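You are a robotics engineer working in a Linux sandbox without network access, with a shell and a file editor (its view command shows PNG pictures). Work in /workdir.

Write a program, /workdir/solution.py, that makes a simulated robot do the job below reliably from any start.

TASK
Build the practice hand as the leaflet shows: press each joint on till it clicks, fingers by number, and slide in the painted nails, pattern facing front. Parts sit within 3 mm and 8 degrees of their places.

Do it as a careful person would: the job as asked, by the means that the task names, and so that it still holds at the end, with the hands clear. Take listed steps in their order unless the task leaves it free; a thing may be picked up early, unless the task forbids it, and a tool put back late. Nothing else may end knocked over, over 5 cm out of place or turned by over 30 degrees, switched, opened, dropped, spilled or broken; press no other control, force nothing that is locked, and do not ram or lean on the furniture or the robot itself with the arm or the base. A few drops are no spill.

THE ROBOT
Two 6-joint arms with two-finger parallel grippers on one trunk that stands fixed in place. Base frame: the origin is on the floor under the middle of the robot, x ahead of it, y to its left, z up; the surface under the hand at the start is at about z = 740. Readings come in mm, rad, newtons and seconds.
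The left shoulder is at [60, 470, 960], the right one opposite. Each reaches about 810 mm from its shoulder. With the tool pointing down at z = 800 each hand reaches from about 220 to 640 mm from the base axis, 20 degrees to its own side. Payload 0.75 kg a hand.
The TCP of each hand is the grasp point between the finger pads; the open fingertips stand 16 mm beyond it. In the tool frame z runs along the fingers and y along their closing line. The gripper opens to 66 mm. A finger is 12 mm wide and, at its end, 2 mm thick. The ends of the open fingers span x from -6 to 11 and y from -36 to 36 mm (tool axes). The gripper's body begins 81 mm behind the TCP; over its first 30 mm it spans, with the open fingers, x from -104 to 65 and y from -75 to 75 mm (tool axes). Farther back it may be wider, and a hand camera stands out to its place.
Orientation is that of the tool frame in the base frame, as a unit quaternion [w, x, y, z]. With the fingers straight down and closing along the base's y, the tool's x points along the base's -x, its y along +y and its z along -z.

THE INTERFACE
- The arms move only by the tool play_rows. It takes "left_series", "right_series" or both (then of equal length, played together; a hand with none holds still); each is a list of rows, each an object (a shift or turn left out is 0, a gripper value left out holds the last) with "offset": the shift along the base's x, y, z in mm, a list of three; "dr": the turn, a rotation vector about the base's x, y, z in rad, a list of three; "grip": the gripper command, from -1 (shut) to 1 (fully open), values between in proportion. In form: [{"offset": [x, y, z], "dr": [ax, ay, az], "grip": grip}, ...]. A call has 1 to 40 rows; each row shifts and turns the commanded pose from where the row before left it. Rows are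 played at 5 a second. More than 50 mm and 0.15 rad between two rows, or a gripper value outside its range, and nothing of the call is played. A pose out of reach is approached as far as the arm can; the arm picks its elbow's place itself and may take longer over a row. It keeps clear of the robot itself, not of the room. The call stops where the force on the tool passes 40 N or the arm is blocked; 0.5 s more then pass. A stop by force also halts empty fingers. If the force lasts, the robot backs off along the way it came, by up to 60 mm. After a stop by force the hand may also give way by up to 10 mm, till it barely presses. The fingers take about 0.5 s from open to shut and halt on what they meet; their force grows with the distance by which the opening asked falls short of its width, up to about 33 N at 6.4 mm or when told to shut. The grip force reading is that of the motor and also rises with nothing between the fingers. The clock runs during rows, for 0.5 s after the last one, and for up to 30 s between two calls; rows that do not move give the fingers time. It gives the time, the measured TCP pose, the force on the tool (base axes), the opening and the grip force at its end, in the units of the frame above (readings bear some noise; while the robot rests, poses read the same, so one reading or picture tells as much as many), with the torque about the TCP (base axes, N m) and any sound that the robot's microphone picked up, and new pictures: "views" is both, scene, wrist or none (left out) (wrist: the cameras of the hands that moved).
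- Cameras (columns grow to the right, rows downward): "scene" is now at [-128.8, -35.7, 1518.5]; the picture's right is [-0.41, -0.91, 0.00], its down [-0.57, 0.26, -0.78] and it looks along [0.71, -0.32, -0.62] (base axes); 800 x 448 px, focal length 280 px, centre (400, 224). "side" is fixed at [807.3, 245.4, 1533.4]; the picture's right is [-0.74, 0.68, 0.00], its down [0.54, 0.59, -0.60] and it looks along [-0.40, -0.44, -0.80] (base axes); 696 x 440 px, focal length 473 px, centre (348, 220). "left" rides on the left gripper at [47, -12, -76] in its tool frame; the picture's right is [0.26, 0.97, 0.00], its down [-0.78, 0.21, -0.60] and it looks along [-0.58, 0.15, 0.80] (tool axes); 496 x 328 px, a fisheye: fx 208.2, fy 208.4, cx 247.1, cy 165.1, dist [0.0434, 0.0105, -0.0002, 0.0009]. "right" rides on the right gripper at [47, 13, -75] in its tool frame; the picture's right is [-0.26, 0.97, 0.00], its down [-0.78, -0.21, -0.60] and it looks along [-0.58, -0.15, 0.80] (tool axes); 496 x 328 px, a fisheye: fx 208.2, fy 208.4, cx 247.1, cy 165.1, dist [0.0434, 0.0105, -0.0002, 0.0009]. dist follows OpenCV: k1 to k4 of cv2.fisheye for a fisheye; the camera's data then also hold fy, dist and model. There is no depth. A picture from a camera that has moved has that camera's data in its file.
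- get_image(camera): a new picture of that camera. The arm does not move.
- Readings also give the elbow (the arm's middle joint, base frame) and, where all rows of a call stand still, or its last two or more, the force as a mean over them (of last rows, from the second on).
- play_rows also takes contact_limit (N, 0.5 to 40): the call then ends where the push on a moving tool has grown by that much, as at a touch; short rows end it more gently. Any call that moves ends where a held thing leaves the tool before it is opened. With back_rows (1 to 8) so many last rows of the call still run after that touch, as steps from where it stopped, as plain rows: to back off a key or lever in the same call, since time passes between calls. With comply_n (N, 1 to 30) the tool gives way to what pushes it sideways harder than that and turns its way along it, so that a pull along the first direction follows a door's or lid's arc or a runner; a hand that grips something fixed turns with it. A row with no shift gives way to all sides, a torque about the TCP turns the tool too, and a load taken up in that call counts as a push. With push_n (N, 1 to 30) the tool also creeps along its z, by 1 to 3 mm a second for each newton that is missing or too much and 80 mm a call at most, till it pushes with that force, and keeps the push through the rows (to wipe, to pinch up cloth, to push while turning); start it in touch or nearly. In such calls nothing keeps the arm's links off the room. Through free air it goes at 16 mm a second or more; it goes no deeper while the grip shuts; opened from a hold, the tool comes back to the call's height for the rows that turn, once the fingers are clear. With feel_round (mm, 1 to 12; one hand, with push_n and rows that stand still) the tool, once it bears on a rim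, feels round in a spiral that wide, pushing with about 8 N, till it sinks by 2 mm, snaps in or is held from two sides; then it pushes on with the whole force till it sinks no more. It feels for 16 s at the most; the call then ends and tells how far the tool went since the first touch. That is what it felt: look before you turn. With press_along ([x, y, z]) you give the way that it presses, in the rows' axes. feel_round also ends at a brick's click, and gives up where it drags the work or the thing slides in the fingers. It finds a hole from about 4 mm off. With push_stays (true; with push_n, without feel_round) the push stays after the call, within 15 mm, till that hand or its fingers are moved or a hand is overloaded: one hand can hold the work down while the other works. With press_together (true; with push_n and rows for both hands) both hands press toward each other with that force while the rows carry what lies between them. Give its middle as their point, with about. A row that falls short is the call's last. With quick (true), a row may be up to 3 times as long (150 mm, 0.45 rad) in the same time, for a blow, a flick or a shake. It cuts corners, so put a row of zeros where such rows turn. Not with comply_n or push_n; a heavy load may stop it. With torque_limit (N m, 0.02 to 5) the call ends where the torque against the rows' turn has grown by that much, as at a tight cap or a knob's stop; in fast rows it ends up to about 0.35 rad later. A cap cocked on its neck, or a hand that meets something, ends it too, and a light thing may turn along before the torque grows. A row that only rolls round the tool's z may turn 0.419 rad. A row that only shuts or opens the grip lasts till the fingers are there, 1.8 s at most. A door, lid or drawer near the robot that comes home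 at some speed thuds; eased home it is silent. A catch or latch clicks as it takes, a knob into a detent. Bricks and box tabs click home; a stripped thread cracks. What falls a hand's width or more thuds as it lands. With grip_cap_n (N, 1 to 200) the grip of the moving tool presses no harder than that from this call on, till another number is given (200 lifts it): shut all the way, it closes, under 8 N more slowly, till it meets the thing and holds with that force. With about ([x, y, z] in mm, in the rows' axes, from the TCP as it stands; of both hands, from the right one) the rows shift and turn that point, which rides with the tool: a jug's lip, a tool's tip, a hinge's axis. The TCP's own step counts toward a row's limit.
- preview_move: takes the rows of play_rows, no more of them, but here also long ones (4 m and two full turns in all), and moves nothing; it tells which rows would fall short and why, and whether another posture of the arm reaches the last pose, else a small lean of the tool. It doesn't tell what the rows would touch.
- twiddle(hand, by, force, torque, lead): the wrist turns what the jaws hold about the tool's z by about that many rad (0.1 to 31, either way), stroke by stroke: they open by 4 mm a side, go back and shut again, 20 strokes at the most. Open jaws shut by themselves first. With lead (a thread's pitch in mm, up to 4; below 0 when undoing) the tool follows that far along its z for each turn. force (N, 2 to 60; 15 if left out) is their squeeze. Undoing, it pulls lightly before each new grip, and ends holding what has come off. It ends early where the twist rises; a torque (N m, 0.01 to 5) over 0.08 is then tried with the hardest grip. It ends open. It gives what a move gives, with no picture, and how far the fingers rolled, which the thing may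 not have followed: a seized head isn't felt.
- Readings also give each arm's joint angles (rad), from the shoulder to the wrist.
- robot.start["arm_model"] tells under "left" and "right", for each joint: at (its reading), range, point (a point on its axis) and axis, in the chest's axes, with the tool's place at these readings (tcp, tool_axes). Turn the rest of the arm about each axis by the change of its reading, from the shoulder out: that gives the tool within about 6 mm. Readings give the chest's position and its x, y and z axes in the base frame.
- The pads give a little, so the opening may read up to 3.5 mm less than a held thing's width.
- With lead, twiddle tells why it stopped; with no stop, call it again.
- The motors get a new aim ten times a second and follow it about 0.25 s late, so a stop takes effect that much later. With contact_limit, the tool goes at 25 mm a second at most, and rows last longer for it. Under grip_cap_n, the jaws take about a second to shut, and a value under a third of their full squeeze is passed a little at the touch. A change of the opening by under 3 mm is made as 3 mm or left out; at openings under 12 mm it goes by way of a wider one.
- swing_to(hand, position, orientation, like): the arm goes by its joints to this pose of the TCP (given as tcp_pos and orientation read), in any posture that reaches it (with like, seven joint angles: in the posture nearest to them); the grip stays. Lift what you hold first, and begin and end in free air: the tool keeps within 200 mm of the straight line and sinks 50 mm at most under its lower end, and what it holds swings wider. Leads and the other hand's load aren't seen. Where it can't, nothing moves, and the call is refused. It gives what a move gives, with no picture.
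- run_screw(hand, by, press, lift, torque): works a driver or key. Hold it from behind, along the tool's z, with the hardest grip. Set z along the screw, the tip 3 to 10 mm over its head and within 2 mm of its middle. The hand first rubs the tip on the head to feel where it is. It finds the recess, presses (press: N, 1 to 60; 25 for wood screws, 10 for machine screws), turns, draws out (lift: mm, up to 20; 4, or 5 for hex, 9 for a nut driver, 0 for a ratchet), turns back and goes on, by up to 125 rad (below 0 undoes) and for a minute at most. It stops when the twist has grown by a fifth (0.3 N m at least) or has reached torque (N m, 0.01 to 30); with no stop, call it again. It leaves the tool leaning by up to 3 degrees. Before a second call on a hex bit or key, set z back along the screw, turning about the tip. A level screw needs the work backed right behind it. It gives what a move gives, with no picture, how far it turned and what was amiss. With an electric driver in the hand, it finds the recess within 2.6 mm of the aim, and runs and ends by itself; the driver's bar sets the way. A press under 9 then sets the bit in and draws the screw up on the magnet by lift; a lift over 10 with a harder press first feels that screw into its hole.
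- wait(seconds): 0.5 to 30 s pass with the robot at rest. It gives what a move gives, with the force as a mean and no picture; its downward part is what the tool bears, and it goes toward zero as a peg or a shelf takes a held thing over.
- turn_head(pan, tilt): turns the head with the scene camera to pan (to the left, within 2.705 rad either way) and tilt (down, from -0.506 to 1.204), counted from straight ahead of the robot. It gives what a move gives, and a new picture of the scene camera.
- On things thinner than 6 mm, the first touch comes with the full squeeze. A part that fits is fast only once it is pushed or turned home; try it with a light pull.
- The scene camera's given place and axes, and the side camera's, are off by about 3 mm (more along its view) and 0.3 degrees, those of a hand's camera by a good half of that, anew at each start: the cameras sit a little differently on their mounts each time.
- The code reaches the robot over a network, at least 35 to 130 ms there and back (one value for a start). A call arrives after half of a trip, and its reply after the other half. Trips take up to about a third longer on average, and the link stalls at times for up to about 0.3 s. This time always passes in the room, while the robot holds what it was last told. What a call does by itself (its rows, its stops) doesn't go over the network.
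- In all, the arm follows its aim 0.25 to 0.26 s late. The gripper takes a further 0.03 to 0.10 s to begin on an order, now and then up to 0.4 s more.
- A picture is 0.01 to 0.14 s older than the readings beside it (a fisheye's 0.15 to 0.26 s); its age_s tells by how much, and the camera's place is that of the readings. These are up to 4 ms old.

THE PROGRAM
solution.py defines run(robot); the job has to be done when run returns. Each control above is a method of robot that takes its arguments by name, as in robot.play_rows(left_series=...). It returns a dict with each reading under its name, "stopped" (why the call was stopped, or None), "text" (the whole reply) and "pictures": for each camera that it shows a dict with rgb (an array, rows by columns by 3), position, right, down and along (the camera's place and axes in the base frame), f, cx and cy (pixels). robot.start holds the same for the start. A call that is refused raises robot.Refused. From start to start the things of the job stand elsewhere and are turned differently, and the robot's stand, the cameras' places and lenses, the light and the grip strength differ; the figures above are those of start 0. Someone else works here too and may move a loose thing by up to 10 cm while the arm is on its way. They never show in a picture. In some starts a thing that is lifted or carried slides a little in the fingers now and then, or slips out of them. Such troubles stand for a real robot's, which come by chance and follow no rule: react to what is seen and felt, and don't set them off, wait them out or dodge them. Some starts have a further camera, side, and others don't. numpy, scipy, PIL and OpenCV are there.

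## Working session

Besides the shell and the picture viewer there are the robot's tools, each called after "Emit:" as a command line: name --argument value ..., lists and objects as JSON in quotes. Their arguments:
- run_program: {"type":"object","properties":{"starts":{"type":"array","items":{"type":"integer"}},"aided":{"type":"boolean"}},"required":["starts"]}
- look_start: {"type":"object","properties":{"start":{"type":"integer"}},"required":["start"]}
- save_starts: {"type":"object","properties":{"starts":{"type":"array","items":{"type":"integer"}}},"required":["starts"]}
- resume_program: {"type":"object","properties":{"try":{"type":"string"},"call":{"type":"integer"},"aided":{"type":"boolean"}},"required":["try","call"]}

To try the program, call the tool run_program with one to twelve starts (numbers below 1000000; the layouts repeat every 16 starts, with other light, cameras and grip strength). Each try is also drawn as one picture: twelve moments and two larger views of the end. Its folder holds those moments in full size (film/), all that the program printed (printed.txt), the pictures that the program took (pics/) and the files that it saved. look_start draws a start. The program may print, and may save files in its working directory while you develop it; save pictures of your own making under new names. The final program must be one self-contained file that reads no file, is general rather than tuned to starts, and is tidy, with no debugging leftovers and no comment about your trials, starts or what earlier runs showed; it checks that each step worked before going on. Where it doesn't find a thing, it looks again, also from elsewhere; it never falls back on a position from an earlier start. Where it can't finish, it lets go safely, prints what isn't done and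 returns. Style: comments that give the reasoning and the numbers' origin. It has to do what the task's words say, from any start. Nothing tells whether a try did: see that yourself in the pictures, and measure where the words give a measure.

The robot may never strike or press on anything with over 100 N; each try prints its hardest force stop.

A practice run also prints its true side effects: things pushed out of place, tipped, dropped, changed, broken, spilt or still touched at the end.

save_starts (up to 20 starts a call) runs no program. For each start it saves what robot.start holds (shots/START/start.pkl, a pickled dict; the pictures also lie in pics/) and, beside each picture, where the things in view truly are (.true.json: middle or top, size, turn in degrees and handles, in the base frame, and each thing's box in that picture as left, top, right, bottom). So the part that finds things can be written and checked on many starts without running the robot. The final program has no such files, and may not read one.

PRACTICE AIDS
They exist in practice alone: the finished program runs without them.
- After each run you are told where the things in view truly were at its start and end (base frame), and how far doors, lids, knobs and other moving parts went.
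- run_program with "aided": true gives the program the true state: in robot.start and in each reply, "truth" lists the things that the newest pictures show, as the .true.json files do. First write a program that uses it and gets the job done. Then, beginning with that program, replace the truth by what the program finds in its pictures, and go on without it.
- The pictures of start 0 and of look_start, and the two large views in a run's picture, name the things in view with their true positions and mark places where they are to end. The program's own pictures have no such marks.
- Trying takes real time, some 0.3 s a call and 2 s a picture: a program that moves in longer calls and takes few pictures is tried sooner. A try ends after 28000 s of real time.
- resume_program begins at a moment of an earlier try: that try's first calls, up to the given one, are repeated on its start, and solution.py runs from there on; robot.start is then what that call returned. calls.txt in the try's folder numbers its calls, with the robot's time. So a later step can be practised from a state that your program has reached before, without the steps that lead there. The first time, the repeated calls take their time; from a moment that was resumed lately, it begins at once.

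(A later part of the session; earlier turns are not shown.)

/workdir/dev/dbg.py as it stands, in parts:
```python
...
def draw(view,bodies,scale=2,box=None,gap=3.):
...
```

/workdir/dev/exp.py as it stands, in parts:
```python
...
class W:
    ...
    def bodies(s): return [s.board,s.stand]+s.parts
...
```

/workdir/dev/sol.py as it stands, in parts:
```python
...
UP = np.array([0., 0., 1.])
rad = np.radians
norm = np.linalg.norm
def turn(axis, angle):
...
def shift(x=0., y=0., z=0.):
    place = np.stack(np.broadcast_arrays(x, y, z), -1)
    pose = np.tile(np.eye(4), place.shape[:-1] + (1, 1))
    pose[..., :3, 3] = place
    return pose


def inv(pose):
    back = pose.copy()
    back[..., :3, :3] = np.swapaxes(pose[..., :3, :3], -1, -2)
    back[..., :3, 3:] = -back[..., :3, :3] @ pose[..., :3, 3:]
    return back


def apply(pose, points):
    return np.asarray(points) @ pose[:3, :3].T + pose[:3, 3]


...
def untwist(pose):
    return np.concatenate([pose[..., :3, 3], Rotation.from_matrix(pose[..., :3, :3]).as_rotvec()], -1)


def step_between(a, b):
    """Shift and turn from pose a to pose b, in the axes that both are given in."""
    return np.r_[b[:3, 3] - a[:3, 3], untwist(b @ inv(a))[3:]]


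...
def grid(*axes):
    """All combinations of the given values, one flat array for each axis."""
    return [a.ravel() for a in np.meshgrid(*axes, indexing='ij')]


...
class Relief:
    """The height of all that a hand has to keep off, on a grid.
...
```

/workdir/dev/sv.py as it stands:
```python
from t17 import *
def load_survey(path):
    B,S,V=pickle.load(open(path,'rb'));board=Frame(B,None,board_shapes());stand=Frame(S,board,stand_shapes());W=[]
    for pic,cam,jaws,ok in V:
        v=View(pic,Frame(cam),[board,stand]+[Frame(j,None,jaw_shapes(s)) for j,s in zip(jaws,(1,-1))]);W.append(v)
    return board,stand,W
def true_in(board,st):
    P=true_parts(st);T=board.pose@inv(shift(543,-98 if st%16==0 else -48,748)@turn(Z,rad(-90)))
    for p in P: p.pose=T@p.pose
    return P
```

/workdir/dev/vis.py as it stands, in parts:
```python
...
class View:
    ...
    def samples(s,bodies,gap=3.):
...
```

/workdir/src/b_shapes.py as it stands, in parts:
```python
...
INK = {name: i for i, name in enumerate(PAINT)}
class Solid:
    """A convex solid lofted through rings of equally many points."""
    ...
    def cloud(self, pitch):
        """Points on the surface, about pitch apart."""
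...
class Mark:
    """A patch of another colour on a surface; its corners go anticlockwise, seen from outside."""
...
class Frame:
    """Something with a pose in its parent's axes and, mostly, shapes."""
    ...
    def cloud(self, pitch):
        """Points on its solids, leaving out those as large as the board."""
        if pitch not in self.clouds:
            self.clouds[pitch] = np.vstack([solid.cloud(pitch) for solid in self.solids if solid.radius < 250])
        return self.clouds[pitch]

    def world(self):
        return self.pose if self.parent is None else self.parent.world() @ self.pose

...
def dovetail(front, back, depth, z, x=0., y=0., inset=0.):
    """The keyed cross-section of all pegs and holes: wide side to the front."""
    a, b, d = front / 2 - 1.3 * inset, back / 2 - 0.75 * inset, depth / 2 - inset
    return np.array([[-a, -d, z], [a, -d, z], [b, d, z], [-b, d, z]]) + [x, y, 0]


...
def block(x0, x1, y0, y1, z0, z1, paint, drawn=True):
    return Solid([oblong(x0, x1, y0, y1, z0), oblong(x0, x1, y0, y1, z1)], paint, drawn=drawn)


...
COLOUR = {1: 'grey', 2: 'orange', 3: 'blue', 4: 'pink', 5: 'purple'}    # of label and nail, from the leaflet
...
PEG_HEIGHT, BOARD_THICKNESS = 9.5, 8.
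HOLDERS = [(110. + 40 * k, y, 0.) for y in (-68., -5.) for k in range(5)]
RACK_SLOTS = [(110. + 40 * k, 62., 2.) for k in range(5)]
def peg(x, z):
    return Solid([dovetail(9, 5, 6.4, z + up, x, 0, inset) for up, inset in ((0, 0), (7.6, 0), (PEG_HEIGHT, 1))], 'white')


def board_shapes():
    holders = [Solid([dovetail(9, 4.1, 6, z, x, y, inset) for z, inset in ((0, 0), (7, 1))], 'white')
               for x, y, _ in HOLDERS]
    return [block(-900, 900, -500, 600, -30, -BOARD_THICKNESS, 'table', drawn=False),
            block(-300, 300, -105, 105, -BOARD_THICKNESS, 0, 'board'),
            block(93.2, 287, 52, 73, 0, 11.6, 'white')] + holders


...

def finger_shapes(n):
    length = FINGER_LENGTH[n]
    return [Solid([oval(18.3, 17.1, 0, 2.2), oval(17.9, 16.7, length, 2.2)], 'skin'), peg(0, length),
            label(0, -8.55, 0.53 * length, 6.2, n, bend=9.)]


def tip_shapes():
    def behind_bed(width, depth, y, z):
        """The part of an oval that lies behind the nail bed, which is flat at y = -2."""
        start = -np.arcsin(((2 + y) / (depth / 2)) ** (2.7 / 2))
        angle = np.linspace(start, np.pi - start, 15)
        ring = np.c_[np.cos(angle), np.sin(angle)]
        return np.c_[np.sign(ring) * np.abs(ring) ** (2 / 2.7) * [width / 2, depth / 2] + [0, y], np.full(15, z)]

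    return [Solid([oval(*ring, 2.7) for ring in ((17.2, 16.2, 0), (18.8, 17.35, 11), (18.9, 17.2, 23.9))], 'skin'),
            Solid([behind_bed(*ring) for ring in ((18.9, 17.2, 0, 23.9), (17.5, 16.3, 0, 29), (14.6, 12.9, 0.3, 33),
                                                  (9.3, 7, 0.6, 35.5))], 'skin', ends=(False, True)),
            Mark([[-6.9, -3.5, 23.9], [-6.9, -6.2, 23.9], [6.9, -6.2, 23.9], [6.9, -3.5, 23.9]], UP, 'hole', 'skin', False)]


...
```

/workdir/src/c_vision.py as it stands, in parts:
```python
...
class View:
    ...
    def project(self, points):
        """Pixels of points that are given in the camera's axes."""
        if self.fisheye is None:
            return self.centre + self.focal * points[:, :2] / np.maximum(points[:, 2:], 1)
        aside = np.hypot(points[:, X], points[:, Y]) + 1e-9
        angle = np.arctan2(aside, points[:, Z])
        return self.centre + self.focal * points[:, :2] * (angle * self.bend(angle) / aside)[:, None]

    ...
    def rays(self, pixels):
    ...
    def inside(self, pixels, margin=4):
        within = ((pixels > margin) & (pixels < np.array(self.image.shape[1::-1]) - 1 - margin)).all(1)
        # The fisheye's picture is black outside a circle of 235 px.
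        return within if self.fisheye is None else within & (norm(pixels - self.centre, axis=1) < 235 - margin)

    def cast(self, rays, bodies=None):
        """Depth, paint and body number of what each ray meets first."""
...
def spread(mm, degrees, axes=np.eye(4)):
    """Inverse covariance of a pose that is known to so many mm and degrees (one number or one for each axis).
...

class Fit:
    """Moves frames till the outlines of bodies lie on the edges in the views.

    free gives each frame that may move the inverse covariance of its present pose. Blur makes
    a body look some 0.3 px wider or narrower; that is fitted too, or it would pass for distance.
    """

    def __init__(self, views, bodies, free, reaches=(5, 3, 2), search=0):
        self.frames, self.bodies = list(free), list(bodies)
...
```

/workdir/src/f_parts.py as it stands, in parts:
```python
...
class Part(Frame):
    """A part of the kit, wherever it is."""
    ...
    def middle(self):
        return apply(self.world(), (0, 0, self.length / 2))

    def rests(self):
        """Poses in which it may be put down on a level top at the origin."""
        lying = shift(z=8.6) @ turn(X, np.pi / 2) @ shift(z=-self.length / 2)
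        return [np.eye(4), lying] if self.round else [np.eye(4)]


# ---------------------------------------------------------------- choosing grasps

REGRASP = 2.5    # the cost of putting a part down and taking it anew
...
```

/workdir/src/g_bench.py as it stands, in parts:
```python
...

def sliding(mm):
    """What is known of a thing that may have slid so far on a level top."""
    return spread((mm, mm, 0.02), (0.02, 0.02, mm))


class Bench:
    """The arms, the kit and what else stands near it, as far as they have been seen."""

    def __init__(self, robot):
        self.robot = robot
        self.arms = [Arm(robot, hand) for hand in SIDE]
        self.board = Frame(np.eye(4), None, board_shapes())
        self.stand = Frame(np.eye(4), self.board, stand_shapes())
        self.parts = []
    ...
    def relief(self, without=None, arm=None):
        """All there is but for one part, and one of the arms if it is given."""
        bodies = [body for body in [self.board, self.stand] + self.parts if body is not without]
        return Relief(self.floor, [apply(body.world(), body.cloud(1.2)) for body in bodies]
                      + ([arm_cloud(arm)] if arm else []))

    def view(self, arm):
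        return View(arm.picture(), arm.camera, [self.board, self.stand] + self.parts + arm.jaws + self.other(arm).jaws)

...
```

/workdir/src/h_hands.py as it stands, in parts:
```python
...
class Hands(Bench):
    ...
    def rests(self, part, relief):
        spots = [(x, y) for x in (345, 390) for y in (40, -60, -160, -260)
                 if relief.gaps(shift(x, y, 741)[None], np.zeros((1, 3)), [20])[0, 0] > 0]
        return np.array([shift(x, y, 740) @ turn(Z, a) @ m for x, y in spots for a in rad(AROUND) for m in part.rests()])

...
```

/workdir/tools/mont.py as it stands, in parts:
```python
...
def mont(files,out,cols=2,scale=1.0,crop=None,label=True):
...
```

View /workdir/v/a.png

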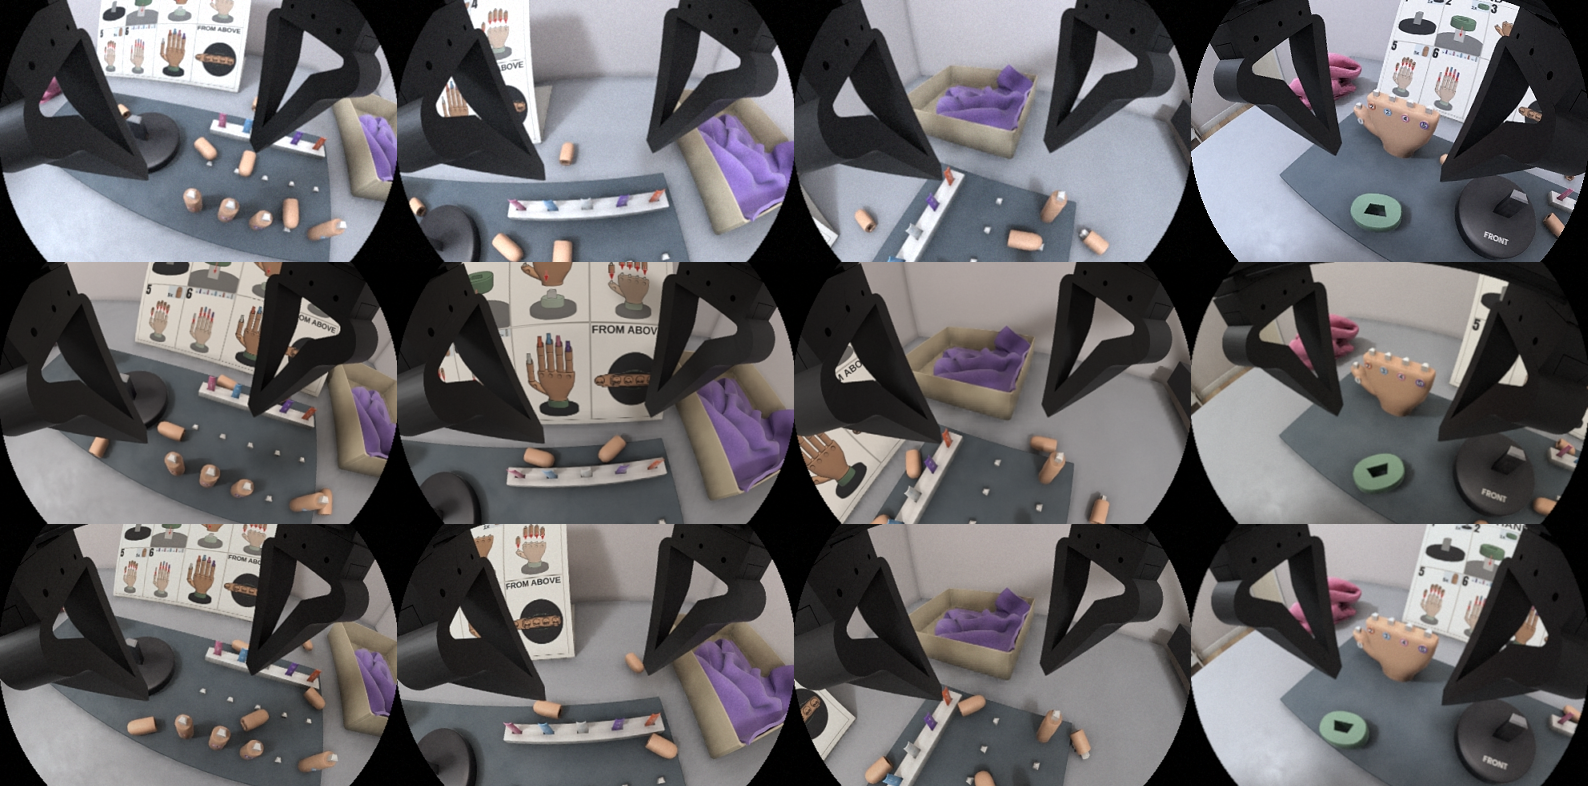

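```bash
cd /workdir; python - <<'EOF'
p='src/b_shapes.py';s=open(p).read()
s=s.replace('''def finger_shapes(n):''','''def socket():
    return Mark(dovetail(10.4, 6, 7.4, 0)[::-1], -UP, 'hole', 'skin')


def finger_shapes(n):''')
s=s.replace("'skin'), peg(0, length),\n","'skin'), peg(0, length), socket(),\n")
s=s.replace("""(9.3, 7, 0.6, 35.5))], 'skin', ends=(False, True)),
""","""(9.3, 7, 0.6, 35.5))], 'skin', ends=(False, True)), socket(),
""")
s=s.replace('''    holders = [Solid([dovetail(9, 4.1, 6, z, x, y, inset) for z, inset in ((0, 0), (7, 1))], 'white')
               for x, y, _ in HOLDERS]
''','''    holders = [Solid([dovetail(9, 4.1, 6, z, x, y, inset) for z, inset in ((0, 0), (7, 1))], 'white')
               for x, y, _ in HOLDERS]
    holders.append(block(-178.4, -162.4, 40, 50, 0, 10, 'white', drawn=False))    # the palm's
''')
open(p,'w').write(s)
p='src/f_parts.py';s=open(p).read()
a=s.index("    def rests(self):");b=s.index("# ---------------------------------------------------------------- choosing")
s=s[:a]+'''    def rests(self):
        """How it can rest on a level top at the origin: standing, face down and face up."""
        lying = turn(X, np.pi / 2) @ shift(z=-self.length / 2)
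        height = max(solid.points[:, Y].max() for solid in self.solids)
        return [np.eye(4), shift(z=height) @ lying, shift(z=height) @ turn(Y, np.pi) @ lying]


'''+s[b:]
open(p,'w').write(s)
EOF
git -C /workdir status >/dev/null 2>&1 || true
mv src/g_bench.py src/h_bench.py; mv src/h_hands.py src/i_hands.py
cat > src/g_finding.py <<'EOF'


# ---------------------------------------------------------------- finding things

TABLE = 740.    # from the robot's description
# log(R / G) and log(B / G) of the coloured things, against white; measured in the hands' pictures.
HUES = {'skin': (0.21, -0.17), 'green': (-0.2, -0.12), 'orange': (0.55, -0.25), 'blue': (-0.3, 0.19),
        'pink': (0.4, 0.2), 'purple': (0.22, 0.52), 'board': (-0.1, 0.08)}


def find_board(view, board, stand):
    """Places the board where its four sides and its stand are darker inside than outside; tells if it fits there."""
    pitch = 5.
    x, y = grid(np.arange(150, 900, pitch), np.arange(-700, 700, pitch))
    pixels = view.pixels(np.c_[x, y, np.full(len(x), TABLE + BOARD_THICKNESS)]).astype(np.float32).reshape(150, -1, 2)
    light = np.log(10 + cv2.remap(view.image.mean(2), pixels, None, cv2.INTER_LINEAR, borderMode=cv2.BORDER_REPLICATE))
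    u, v = grid(*[np.arange(-70, 71) * pitch] * 2)
    in_reach = (np.abs(x - 500) < 200) & (np.abs(y) < 300)    # of both hands
    best = (-np.inf,)
    for yaw in rad(np.arange(-130, -49, 2.5)):
        along, across, _ = apply(turn(Z, -yaw), np.c_[u, v, 0 * u]).T
        rims = [(np.hypot(u, v) - 58, True)] + [rim for sign in (1, -1) for rim in (
            (sign * along - 300, np.abs(across) < 105), (sign * across - 105, np.abs(along) < 300))]
        score = 0
        for outside, span in rims:
            light_band, dark_band = (span & (np.abs(outside - middle) < 8) for middle in (8, -8))
            kernel = light_band / light_band.sum() - dark_band / dark_band.sum()
            score += np.minimum(cv2.filter2D(light, -1, kernel.reshape(141, 141)), 0.3).ravel() * in_reach
        best = max(best, (score.max(), x[score.argmax()], y[score.argmax()], yaw))
    board.pose = shift(best[1], best[2], TABLE + BOARD_THICKNESS) @ turn(Z, best[3])
    return Fit([view], [board, stand], {board: sliding(10)}, (4, 3, 2)).share() > 0.55


class Sight(View):
    """A view that is kept to find things in: its camera and the jaws stay where they were."""
    STRIDE = 2    # px between the rays that tell what is hidden

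    def __init__(self, view, fixtures, jaws):
        vars(self).update(vars(view))
        self.frame = Frame(view.frame.world())
        self.fixtures = self.bodies = fixtures + [Frame(jaw.world(), None, jaw.shapes) for jaw in jaws]
        self.size = self.image[::self.STRIDE, ::self.STRIDE].shape[:2]
        pixels = self.STRIDE * np.stack(grid(*map(np.arange, self.size))[::-1], 1).astype(float)
        self.beams = self.rays(pixels)
        self.depth, paint, _ = self.cast(self.beams)
        self.depth[~self.inside(pixels) | self.grown(paint == INK['robot'], 3)] = 0
        # The board's own colour tells the cast of light and camera.
        logs = np.log(cv2.GaussianBlur(self.image, (0, 0), 0.8) + 2)
        self.hue = (logs[..., [0, 2]] - logs[..., [1]]).reshape(-1, 2)
        on_board = self.hue.reshape(self.image.shape[:2] + (2,))[::self.STRIDE, ::self.STRIDE].reshape(-1, 2)
        on_board = on_board[(paint == INK['board']) & (self.depth > 0)]
        self.hue += HUES['board'] - np.median(on_board if len(on_board) > 200 else self.hue, axis=0)

    def grown(self, mask, by):
        return cv2.dilate(np.uint8(mask).reshape(self.size), np.ones((2 * by + 1,) * 2)).ravel() > 0

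    def covered(self, bodies):
        return self.grown(self.cast(self.beams, bodies)[2] >= 0, 1)

    def sample(self, points):
        """For points in space: the hue seen there, the ray's number and a weight, which is 0 where hidden."""
        local = apply(inv(self.frame.world()), points)
        distance = norm(local, axis=1)
        column, row = np.clip(np.round(self.project(local)), 0, np.array(self.image.shape[1::-1]) - 1).astype(int).T
        beam = row // self.STRIDE * self.size[1] + column // self.STRIDE
        weight = (self.depth[beam] > distance - 3) * (local[:, Z] > 0) * np.minimum(self.focal[0] / distance, 1)
        return self.hue[row * self.image.shape[1] + column], beam, weight.astype(np.float32)


def shows(hues, paint):
    """Whether each hue is that of a paint; shade deepens it, and gloss and blur pale it."""
    share = (hues @ [1, 1j]) / complex(*HUES[paint])
    return (np.abs(np.angle(share)) < 0.42) & (np.abs(share) > 0.55) & (np.abs(share) < 1.9)


def ground(board, places):
    """The height of board or table at some places."""
    local = apply(inv(board.world()), np.c_[places, np.zeros(len(places))])
    return TABLE + BOARD_THICKNESS * (np.abs(local[:, :2]) < (300, 105)).all(1)


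def clutter(sights, board, parts):
    """The height of what else stands on the table, for the cells of a relief.

    A column rises as long as it looks coloured from most sides, or isn't seen at all.
    """
    places = Relief.places().reshape(Relief.SIZE + (2,))[2::5, 2::5]
    size, places = places.shape[:2], places.reshape(-1, 2)
    hidden = [sight.covered(parts) for sight in sights]
    tops = np.full(len(places), TABLE)
    rising = np.nonzero(ground(board, places) == TABLE)[0]
    for z in TABLE + np.arange(5, 115, 10):
        votes = np.zeros(len(rising))
        for sight, mask in zip(sights, hidden):
            hues, beam, weight = sight.sample(np.c_[places[rising], np.full(len(rising), z)])
            votes += weight * np.where(mask[beam], -0.01, (norm(hues, axis=1) > 0.16) - 0.6)
        rising = rising[votes >= 0]
        tops[rising] = z + 15
    tops = cv2.morphologyEx(tops.reshape(size), cv2.MORPH_OPEN, np.ones((2, 2)))
    return np.kron(cv2.dilate(tops, np.ones((3, 3))), np.ones((5, 5)))


def nails_in_rack(sights, board):
    """The number of the nail in each slot, by colour; the one without a colour is the thumb's."""
    x, z = grid((-3, 0, 3), (18, 24, 30))
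    votes = np.zeros((len(RACK_SLOTS), 6))
    for sight, (k, slot) in itertools.product(sights, enumerate(RACK_SLOTS)):
        hues, _, weight = sight.sample(apply(board.world(), np.c_[x, 0 * x, z] + slot))
        votes[k, 2:] += [weight @ shows(hues, COLOUR[n]) for n in (2, 3, 4, 5)]
    return max(itertools.permutations(COLOUR), key=lambda order: votes[range(5), order].sum())


def leeway(pose, mm, degrees):
    """What is known of a resting part; a lying one may be propped up on something."""
    if abs(pose[Z, Z]) > 0.7:
        return spread((mm, mm, 0.5), (1, 1, degrees), pose)
    return spread((mm, 1.5, mm), (degrees, degrees, 2))


class Search:
    """Looks for loose parts of one paint: first where all sights agree on its colour, then by their outlines."""
    CELL, LEVELS, YAWS = 2., (8., 24., 40.), rad(np.arange(0, 360, 10))

    def __init__(self, sights, board, known, paint, low, high):
        self.sights, self.board, self.known, self.paint = sights, board, list(known), paint
        axes = [np.arange(a, b, self.CELL) for a, b in zip(low, high)]
        self.size, self.places = tuple(map(len, axes)), np.stack(grid(*axes), 1)
        self.ground = ground(board, self.places)
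        points = np.vstack([np.c_[self.places, self.ground + level] for level in self.LEVELS])
        self.samples = []
        for sight in sights:
            hues, beam, weight = sight.sample(points)
            self.samples.append((shows(hues, paint), beam, weight))
        self.spent = np.zeros(len(points), bool)
        self.explain(self.known)

    def explain(self, parts):
        """What these parts cover in the pictures says nothing about others."""
        for sight, (_, beam, weight) in zip(self.sights, self.samples):
            weight[sight.covered(parts)[beam]] = 0

    def stencil(self, part, pose):
        """The cells that a resting part fills, level by level."""
        steps = np.arange(-(part.length // 4 + 22), part.length // 4 + 23) * self.CELL
        z, x, y = grid(self.LEVELS, steps, steps)
        points = apply(inv(pose), np.c_[x, y, z])
        filled = np.zeros(len(points), bool)
        for solid in part.solids:
            near = np.nonzero(norm(points - solid.middle, axis=1) < solid.radius)[0]
            filled[near] |= (solid.distance(points[near]) < 0) & (solid.paint == INK[self.paint])
        return filled.reshape(len(self.LEVELS), len(steps), -1).astype(np.float32)

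    def guesses(self, stencils):
        """Parts and poses whose stencils fit the best spot about equally well."""
        agreed = sum(weight * (shown - 0.7) for shown, _, weight in self.samples) / (
            sum(weight for _, _, weight in self.samples) + 0.5)
        agreed = np.where(self.spent, -0.3, agreed).astype(np.float32).reshape((-1,) + self.size)
        scores = np.array([sum(cv2.filter2D(layer, -1, cells, borderType=cv2.BORDER_CONSTANT)
                               for layer, cells in zip(agreed, stencil) if cells.any()).ravel() / np.sqrt(stencil.sum())
                           for _, _, _, stencil in stencils])
        spot = self.places[scores.max(0).argmax()]
        near = np.nonzero(norm(self.places - spot, axis=1) < 12)[0]
        scores, best = scores[:, near], {}
        for (part, rest, yaw, _), row in zip(stencils, scores):
            if row.max() > max(0.8, 0.75 * scores.max(), best.get((part, rest), (0,))[0]):
                best[part, rest] = row.max(), near[row.argmax()], yaw
        return spot, [(part, rest, cell, yaw) for (part, rest), (_, cell, yaw) in best.items()]

    def poses(self, part, rest, cell, yaw):
        """A blob doesn't tell which way round a part is, unless it stands on a keyed holder."""
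        at = shift(*self.places[cell], self.ground[cell])
        if rest:
            return [at @ turn(Z, yaw + half) @ pose for half in (0, np.pi) for pose in part.rests()[1:]]
        if not part.round:
            return [at @ turn(Z, yaw + half) for half in (0, np.pi)]
        holders = [self.board.world() @ shift(*place) for place in HOLDERS]
        return ([pose for pose in holders if norm(pose[:3, 3] - at[:3, 3]) < 5]
                or [at @ turn(Z, angle) for angle in self.YAWS[::4]])

    def judge(self, part, pose):
        """Fits a guess to the nearest sights; its merit is the outline that is found less that which isn't."""
        part.parent, part.pose = None, pose
        for sight in self.sights:
            sight.bodies = sight.fixtures + self.known + [part]
        clear = [-sight.sample(part.middle()[None] + 3 * UP)[2][0] for sight in self.sights]
        fit = Fit([self.sights[k] for k in np.argsort(clear)[:6]], [part], {part: leeway(pose, 3, 8)}, (4, 3, 2))
        return 2 * fit.hits[0] - fit.tried[0], fit.share(), part.pose

    def find(self, wanted):
        """Gives poses to the wanted parts that it finds and returns these."""
        wanted, found = list(wanted), []
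        stencils = {part.name: [(rest, yaw, self.stencil(part, turn(Z, yaw) @ part.rests()[rest])) for rest in (0, 1)
                                for yaw in self.YAWS[:36 if part.kind == 'palm' else 18 if rest or not part.round else 1]]
                    for part in {part.name: part for part in wanted}.values()}
        for _ in range(len(wanted) + 4):
            if not wanted:
                break
            spot, guesses = self.guesses([(part, *entry) for part in {part.name: part for part in wanted}.values()
                                          for entry in stencils[part.name]])
            if not guesses:
                break
            judged = sorted(((*self.judge(part, pose), part) for part, *guess in guesses
                             for pose in self.poses(part, *guess)), key=lambda entry: -entry[0])
            self.told(spot, judged)
            _, share, pose, part = judged[0]
            if share > 0.55:
                part.pose = pose
                wanted.remove(part)
                found.append(part)
                self.known.append(part)
                self.explain([part])
            self.spent |= np.tile(norm(self.places - spot, axis=1) < 10, len(self.LEVELS))
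        return found

    def told(self, spot, judged):
        pass
EOF
python - <<'EOF'
p='/workdir/src/h_bench.py';s=open(p).read()
a=s.index("def sliding(mm):");b=s.index("class Bench:")
sl=s[a:b];s=s[:a]+s[b:];open(p,'w').write(s)
p='/workdir/src/c_vision.py';s=open(p).read();s=s.replace("class Fit:",sl+"class Fit:");open(p,'w').write(s)
EOF
python dev/build.py
cat > dev/t24.py <<'EOF'
from sv import *
def kit():
    return [Part('cuff',0,np.eye(4)),Part('palm',0,np.eye(4))]+[Part('finger',n,np.eye(4)) for n in COLOUR]+[Part('tip',0,np.eye(4)) for n in COLOUR]
for path in sys.argv[1:]:
    st=int(path.split('start')[1]);t0=time.time()
    board,stand,V=load_survey(f'/workdir/runs/{path}/survey.pkl');P=true_in(board,st)
    S=[Sight(v,[board,stand],v.bodies[2:]) for v in V]
    order=nails_in_rack(S[1:],board);known=[Part('nail',n,board.pose@shift(*c)) for n,c in zip(order,RACK_SLOTS)];print('==',st,order,'%.1f'%(time.time()-t0))
    def told(s,spot,J):
        part,pose=J[0][3],J[0][2];c=apply(pose,(0,0,part.length/2));q=min(P,key=lambda q:norm(q.middle()-c));e=untwist(inv(q.pose)@pose)
        print(spot.round(),'|',', '.join('%s %d %.2f'%(p.name,m,sh) for m,sh,_,p in J[:3]),len(J),'|',q.name,(c-q.middle()).round(1),np.degrees(e[3:]).round(),'WRONG' if q.name!=part.name or norm(e[3:])>.3 or norm(c-q.middle())>4 else '')
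    Search.told=told;K=kit();c=board.pose[:2,3]
    for paint,W in (('green',K[:1]),('skin',K[1:2]),('skin',K[2:])):
        known+=Search(S[1:],board,known,paint,c-(230,420),c+(230,340)).find(W);print('%.1fs'%(time.time()-t0))
    C=clutter(S,board,known);print(len(known),'%.1fs'%(time.time()-t0))
    R=Relief(np.maximum(C,ground(board,Relief.places()).reshape(Relief.SIZE)),[apply(b.world(),b.cloud(1.2)) for b in known+[board,stand]])
    cv2.imwrite(f'/workdir/v/c{st}.png',cv2.applyColorMap(np.uint8(np.clip((R.tops[0]-740)*2,0,255)),cv2.COLORMAP_TURBO)[::-1,::-1])
EOF
python dev/t24.py 036_start2 036_start6 036_start7; python tools/mont.py v/a.png v/c2.png v/c6.png v/c7.png -c 3 -s .55
```

```text
== 2 (4, 3, 1, 5, 2) 0.7
[471.  98.] | cuff 223 0.74, cuff 154 0.66, cuff -178 0.22 6 | cuff [-0.3  2.  -0.5] [0. 0. 0.] 
1.8s
[585. 132.] | palm 372 0.72, palm 28 0.53 2 | palm [ 0.1  1.4 -0.4] [0. 0. 0.] 
3.5s
[587.  44.] | tip 105 0.78, tip 104 0.79, tip 36 0.61 12 | tip [0.4 1.  1.1] [  1.   9. 179.] WRONG
[ 549. -204.] | tip 131 0.89, tip 100 0.72, tip 51 0.61 12 | tip [-0.9  0.2 -0.4] [-0.  0. -0.] 
[ 493. -274.] | tip 194 0.96, tip 164 0.89, tip 74 0.68 12 | tip [-0.9 -0.6 -0.6] [1. 0. 0.] 
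[ 693. -204.] | tip 155 0.79, tip 128 0.74, finger 5 125 0.78 16 | tip [0.1 0.2 1. ] [3. 1. 0.] 
[ 555. -140.] | tip 123 0.84, tip 72 0.64, tip 68 0.65 12 | tip [-0.3 -0.2 -0.4] [-2. -1.  0.] 
[ 473. -312.] | finger 3 152 0.84, finger 4 99 0.69, finger 2 -13 0.47 5 | finger 3 [-0.4  0.  -0.7] [ 0. -0.  4.] 
[ 471. -154.] | finger 2 173 0.84, finger 4 38 0.57, finger 5 -21 0.46 4 | finger 2 [-0.2 -0.5 -0.3] [0. 0. 1.] 
[ 409. -294.] | finger 1 105 0.82, finger 1 33 0.57, finger 1 -20 0.44 4 | finger 1 [-0.3 -0.6  0.2] [ 1. -0. -0.] 
[ 473. -194.] | finger 4 202 0.92, finger 5 7 0.51 2 | finger 4 [-0.4 -0.4 -0. ] [ 0.  0. -0.] 
12.4s
16 12.7s
== 6 (4, 3, 1, 5, 2) 0.5
[480.  85.] | cuff 224 0.74, cuff 147 0.66, cuff -135 0.25 6 | cuff [-0.5  2.3 -0.2] [-0.  0. -0.] 
1.5s
[592. 127.] | palm 260 0.66, palm 29 0.53 2 | palm [ 0.5  2.7 -1.3] [-0. -0.  0.] 
3.2s
[ 524. -133.] | tip 168 0.83, tip 157 0.82, tip 67 0.68 16 | tip [-0.   0.5 -0.8] [ 1. -1. -0.] 
[464. -47.] | tip 101 0.73, tip 65 0.64, finger 1 25 0.55 12 | tip [ 0.   0.5 -1.7] [ 2.  1. -0.] 
[ 636. -177.] | tip 96 0.89, tip 78 0.84, tip 67 0.73 12 | tip [ 0.2 -0.6  0.7] [-0. -0.  0.] 
[ 644. -271.] | tip 102 0.84, tip 38 0.58, tip 26 0.56 20 | tip [ 0.3  0.2 -0.9] [ 0.  0. -0.] 
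[ 482. -317.] | finger 4 135 0.77, finger 3 113 0.76, finger 2 26 0.55 6 | finger 3 [-0.5 -0.3 -1.7] [1. 0. 5.] WRONG
[ 494. -365.] | tip 90 0.82, tip 83 0.78, tip 35 0.61 12 | finger 3 [ 11.5 -47.  -30.9] [   4. -124. -127.] WRONG
[ 480. -159.] | finger 2 140 0.78, finger 5 27 0.55, finger 3 -44 0.42 4 | finger 2 [-0.5 -0.2 -0.1] [0. 0. 1.] 
[ 408. -283.] | finger 1 37 0.63, finger 1 12 0.54, finger 1 -53 0.39 4 | finger 1 [ 2.   9.2 -1. ] [  0. 179.  -5.] WRONG
[ 482. -199.] | finger 3 16 0.53, finger 5 -17 0.47 2 | finger 4 [-1.1 -0.5  2.5] [ 1.  1. -2.] WRONG
12.5s
15 12.8s
== 7 (4, 3, 1, 5, 2) 0.5
[465. 132.] | cuff 109 0.64, cuff 73 0.59, cuff -151 0.23 6 | cuff [-0.2  2.3 -0.9] [ 0. -0.  1.] 
1.6s
[593. 130.] | palm 274 0.66, palm 31 0.53 2 | palm [ 1.4  2.9 -1.3] [-0.  0.  0.] 
3.3s
[ 523. -234.] | tip 186 0.88, tip 156 0.82, tip 80 0.70 12 | tip [ 0.5 -0.6 -0.6] [3. 0. 0.] 
[ 581. -322.] | tip 151 0.90, tip 124 0.81, finger 5 65 0.65 12 | tip [-0.5 -0.5 -0.6] [-1. -1. -0.] 
[ 643. -190.] | tip 122 0.78, tip 77 0.71, tip 60 0.71 12 | tip [0.3 0.2 0.4] [ 2. -2.  0.] 
[ 723. -320.] | tip 106 0.83, tip 48 0.61, tip 43 0.60 12 | tip [-0.   0.5  0.4] [-2. -2.  0.] 
[ 479. -154.] | finger 2 155 0.81, finger 4 54 0.61, finger 5 -7 0.49 6 | finger 2 [-0.4 -0.4 -0. ] [ 0.  0. -2.] 
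[ 467. -110.] | tip 123 0.76, tip 122 0.74, tip 76 0.71 12 | tip [-0.4 -0.1 -0.6] [ 2. -2.  0.] 
[ 435. -322.] | finger 1 31 0.59, finger 1 -55 0.29, finger 1 -58 0.39 4 | finger 1 [ 4.3 -7.3 -0.1] [ -3. 168. -14.] WRONG
[ 479. -314.] | finger 3 182 0.89, finger 4 107 0.70, finger 5 -26 0.45 3 | finger 3 [-0.4 -0.2 -1.1] [ 0. -0.  3.] 
[ 481. -194.] | finger 4 182 0.88, finger 5 11 0.52 2 | finger 4 [-0.4 -0.4 -0. ] [ 0.  0. -1.] 
12.0s
16 12.2s
```

View /workdir/v/a.png

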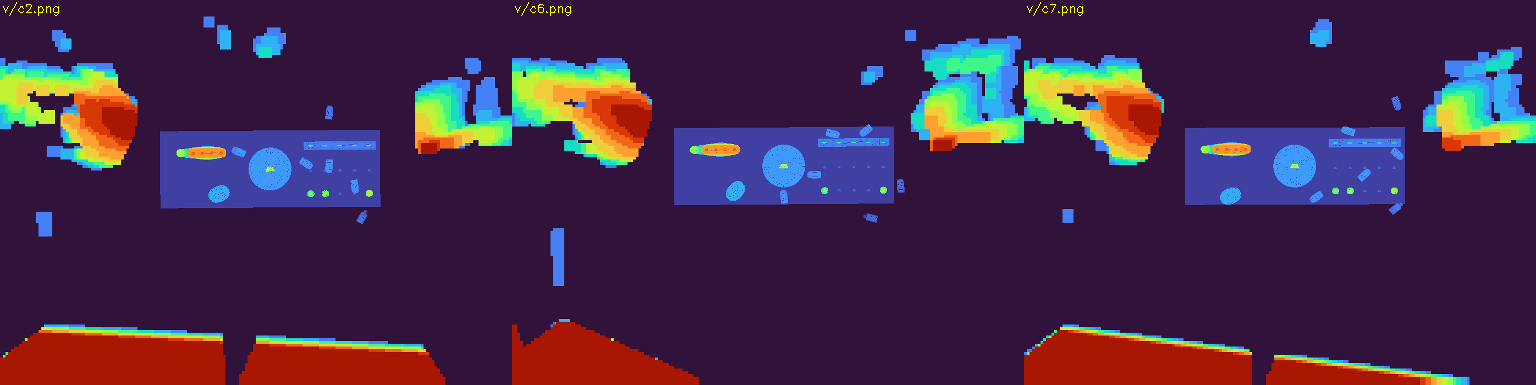

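```bash
cd /workdir; cat > dev/t25.py <<'EOF'
from sv import *
I=[]
for st in (6,7):
    board,stand,V=load_survey(f'/workdir/runs/036_start{st}/survey.pkl');P=true_in(board,st);stand.pose=np.eye(4)
    for k,v in enumerate(V[1:]):
        v.bodies+=P;b=v.frame.pose.copy()
        B=[board,stand]+[p for p in P if p.kind!='palm']
        if st==6 and k in (0,5,9,12): I.append(draw(v,B+P,1.6))
        f=Fit([v],B,{v.frame:spread(4,1)},(4,3,2));c=apply(board.pose,(150 if k<9 else -130,0,0))
        print(st,k,'%d/%d'%(f.hits.sum(),f.tried.sum()),step_between(b,v.frame.pose)*[1,1,1,57,57,57],apply(v.frame.pose@inv(b),c)-c,f.swelling[:2])
mont(I,'/workdir/v/a.png',2)
EOF
python dev/t25.py
```

```text
6 0 450/524 [ 1.79 -0.41  1.25  0.07  0.45  0.12] [0.11 0.1  0.41] [-0.24 -0.14]
6 1 398/476 [ 1.82  0.65  1.56 -0.09  0.54 -0.09] [-0.04  0.21  0.71] [-0.14 -0.2 ]
6 2 363/415 [ 3.51  0.84  2.99 -0.1   0.89 -0.12] [0.15 0.24 1.28] [-0.12 -0.08]
6 3 548/673 [ 1.36  0.66  1.09 -0.1   0.43 -0.1 ] [0.12 0.27 0.67] [-0.14 -0.28]
6 4 256/270 [ 0.64  1.46  0.46 -0.29  0.19 -0.1 ] [0.03 0.43 0.31] [-0.31 -0.22]
6 5 491/568 [ 2.12 -0.06  1.22 -0.05  0.49  0.15] [0.28 0.05 0.28] [-0.25 -0.21]
6 6 246/271 [ 1.72 -0.22 -0.27 -0.03  0.36 -0.02] [ 0.44 -0.33 -0.5 ] [-0.04  0.  ]
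6 7 407/504 [-0.29 -1.11  0.97  0.15 -0.1  -0.26] [-0.11 -0.38  0.78] [0.06 0.07]
6 8 468/579 [ 0.85  0.38  0.81 -0.06  0.21  0.01] [0.15 0.21 0.1 ] [-0.17 -0.34]
6 9 231/281 [ 0.38 -2.67  0.38  0.37  0.13  0.19] [-0.02 -0.88 -0.09] [-0.16 -0.39]
6 10 313/414 [ 1.08 -3.12  1.45  0.32  0.27  0.07] [ 0.23 -1.93  0.77] [-0.08 -0.46]
6 11 232/288 [ 0.47 -5.41  0.14  0.62  0.03  0.16] [ 0.24 -2.92  0.53] [-0.16 -0.41]
6 12 425/542 [ 0.86 -5.23 -0.05  0.26  0.15  0.03] [ 0.4  -4.34 -0.61] [-0.21 -0.34]
6 13 276/324 [ 2.35 -4.03  5.58  0.25  1.11  0.11] [-0.89 -2.97  2.04] [-0.23 -0.53]
6 14 138/148 [ 1.1  -3.08 -0.4   0.4   0.23 -0.07] [ 0.26 -1.57 -0.27] [-0.18 -0.13]
6 15 414/526 [ 0.99 -2.69  1.73  0.31  0.38  0.17] [-0.02 -1.39  0.65] [-0.13 -0.55]
7 0 508/603 [ 1.33 -0.27  1.08  0.03  0.34  0.12] [0.07 0.09 0.38] [-0.24 -0.12]
7 1 407/472 [ 1.7   0.7   1.27 -0.07  0.52 -0.12] [0.03 0.31 0.46] [-0.18 -0.28]
7 2 407/473 [ 2.83  0.5   3.03  0.01  0.76 -0.14] [-0.03  0.29  1.62] [-0.19 -0.18]
7 3 561/711 [ 0.31  0.65 -0.06 -0.1   0.09 -0.03] [ 0.09  0.3  -0.39] [-0.16 -0.31]
7 4 287/322 [ 2.52  0.28  0.31 -0.2   0.32 -0.13] [ 1.49 -0.45  0.1 ] [-0.01 -0.09]
7 5 564/650 [ 0.98  0.39  0.85 -0.14  0.22  0.14] [0.15 0.18 0.35] [-0.22 -0.32]
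7 6 274/315 [ 0.68  0.45 -0.16 -0.12  0.15  0.01] [ 0.14  0.03 -0.33] [-0.14  0.  ]
7 7 452/536 [-0.05  0.9   0.13 -0.27 -0.01 -0.13] [-0.12 -0.04  0.34] [ 0.05 -0.11]
7 8 503/619 [ 0.96  0.42  1.03 -0.02  0.28 -0.02] [0.   0.26 0.03] [-0.17 -0.27]
7 9 208/242 [ 0.14 -2.3  -0.16  0.33  0.06  0.22] [ 0.05 -0.66 -0.47] [-0.22 -0.3 ]
7 10 292/371 [ 0.86 -3.66  0.6   0.21  0.28  0.16] [ 0.04 -2.67 -0.01] [-0.15 -0.45]
7 11 204/256 [-0.1  -3.78 -0.1   0.43 -0.08  0.14] [ 0.09 -1.97  0.36] [-0.14 -0.24]
7 12 421/560 [ 0.21 -5.69 -0.87  0.19  0.09  0.07] [ 0.03 -5.   -1.26] [-0.08 -0.38]
7 13 229/273 [ 2.03 -2.67  3.54  0.19  0.76  0.01] [-0.21 -2.08  1.17] [-0.21 -0.49]
7 14 122/131 [-1.02 -2.18 -0.77  0.34 -0.2  -0.15] [-0.09 -0.96 -0.31] [-0.12 -0.07]
7 15 403/508 [ 0.87 -2.41  1.65  0.31  0.41  0.18] [-0.23 -1.09  0.5 ] [-0.1  -0.49]
```

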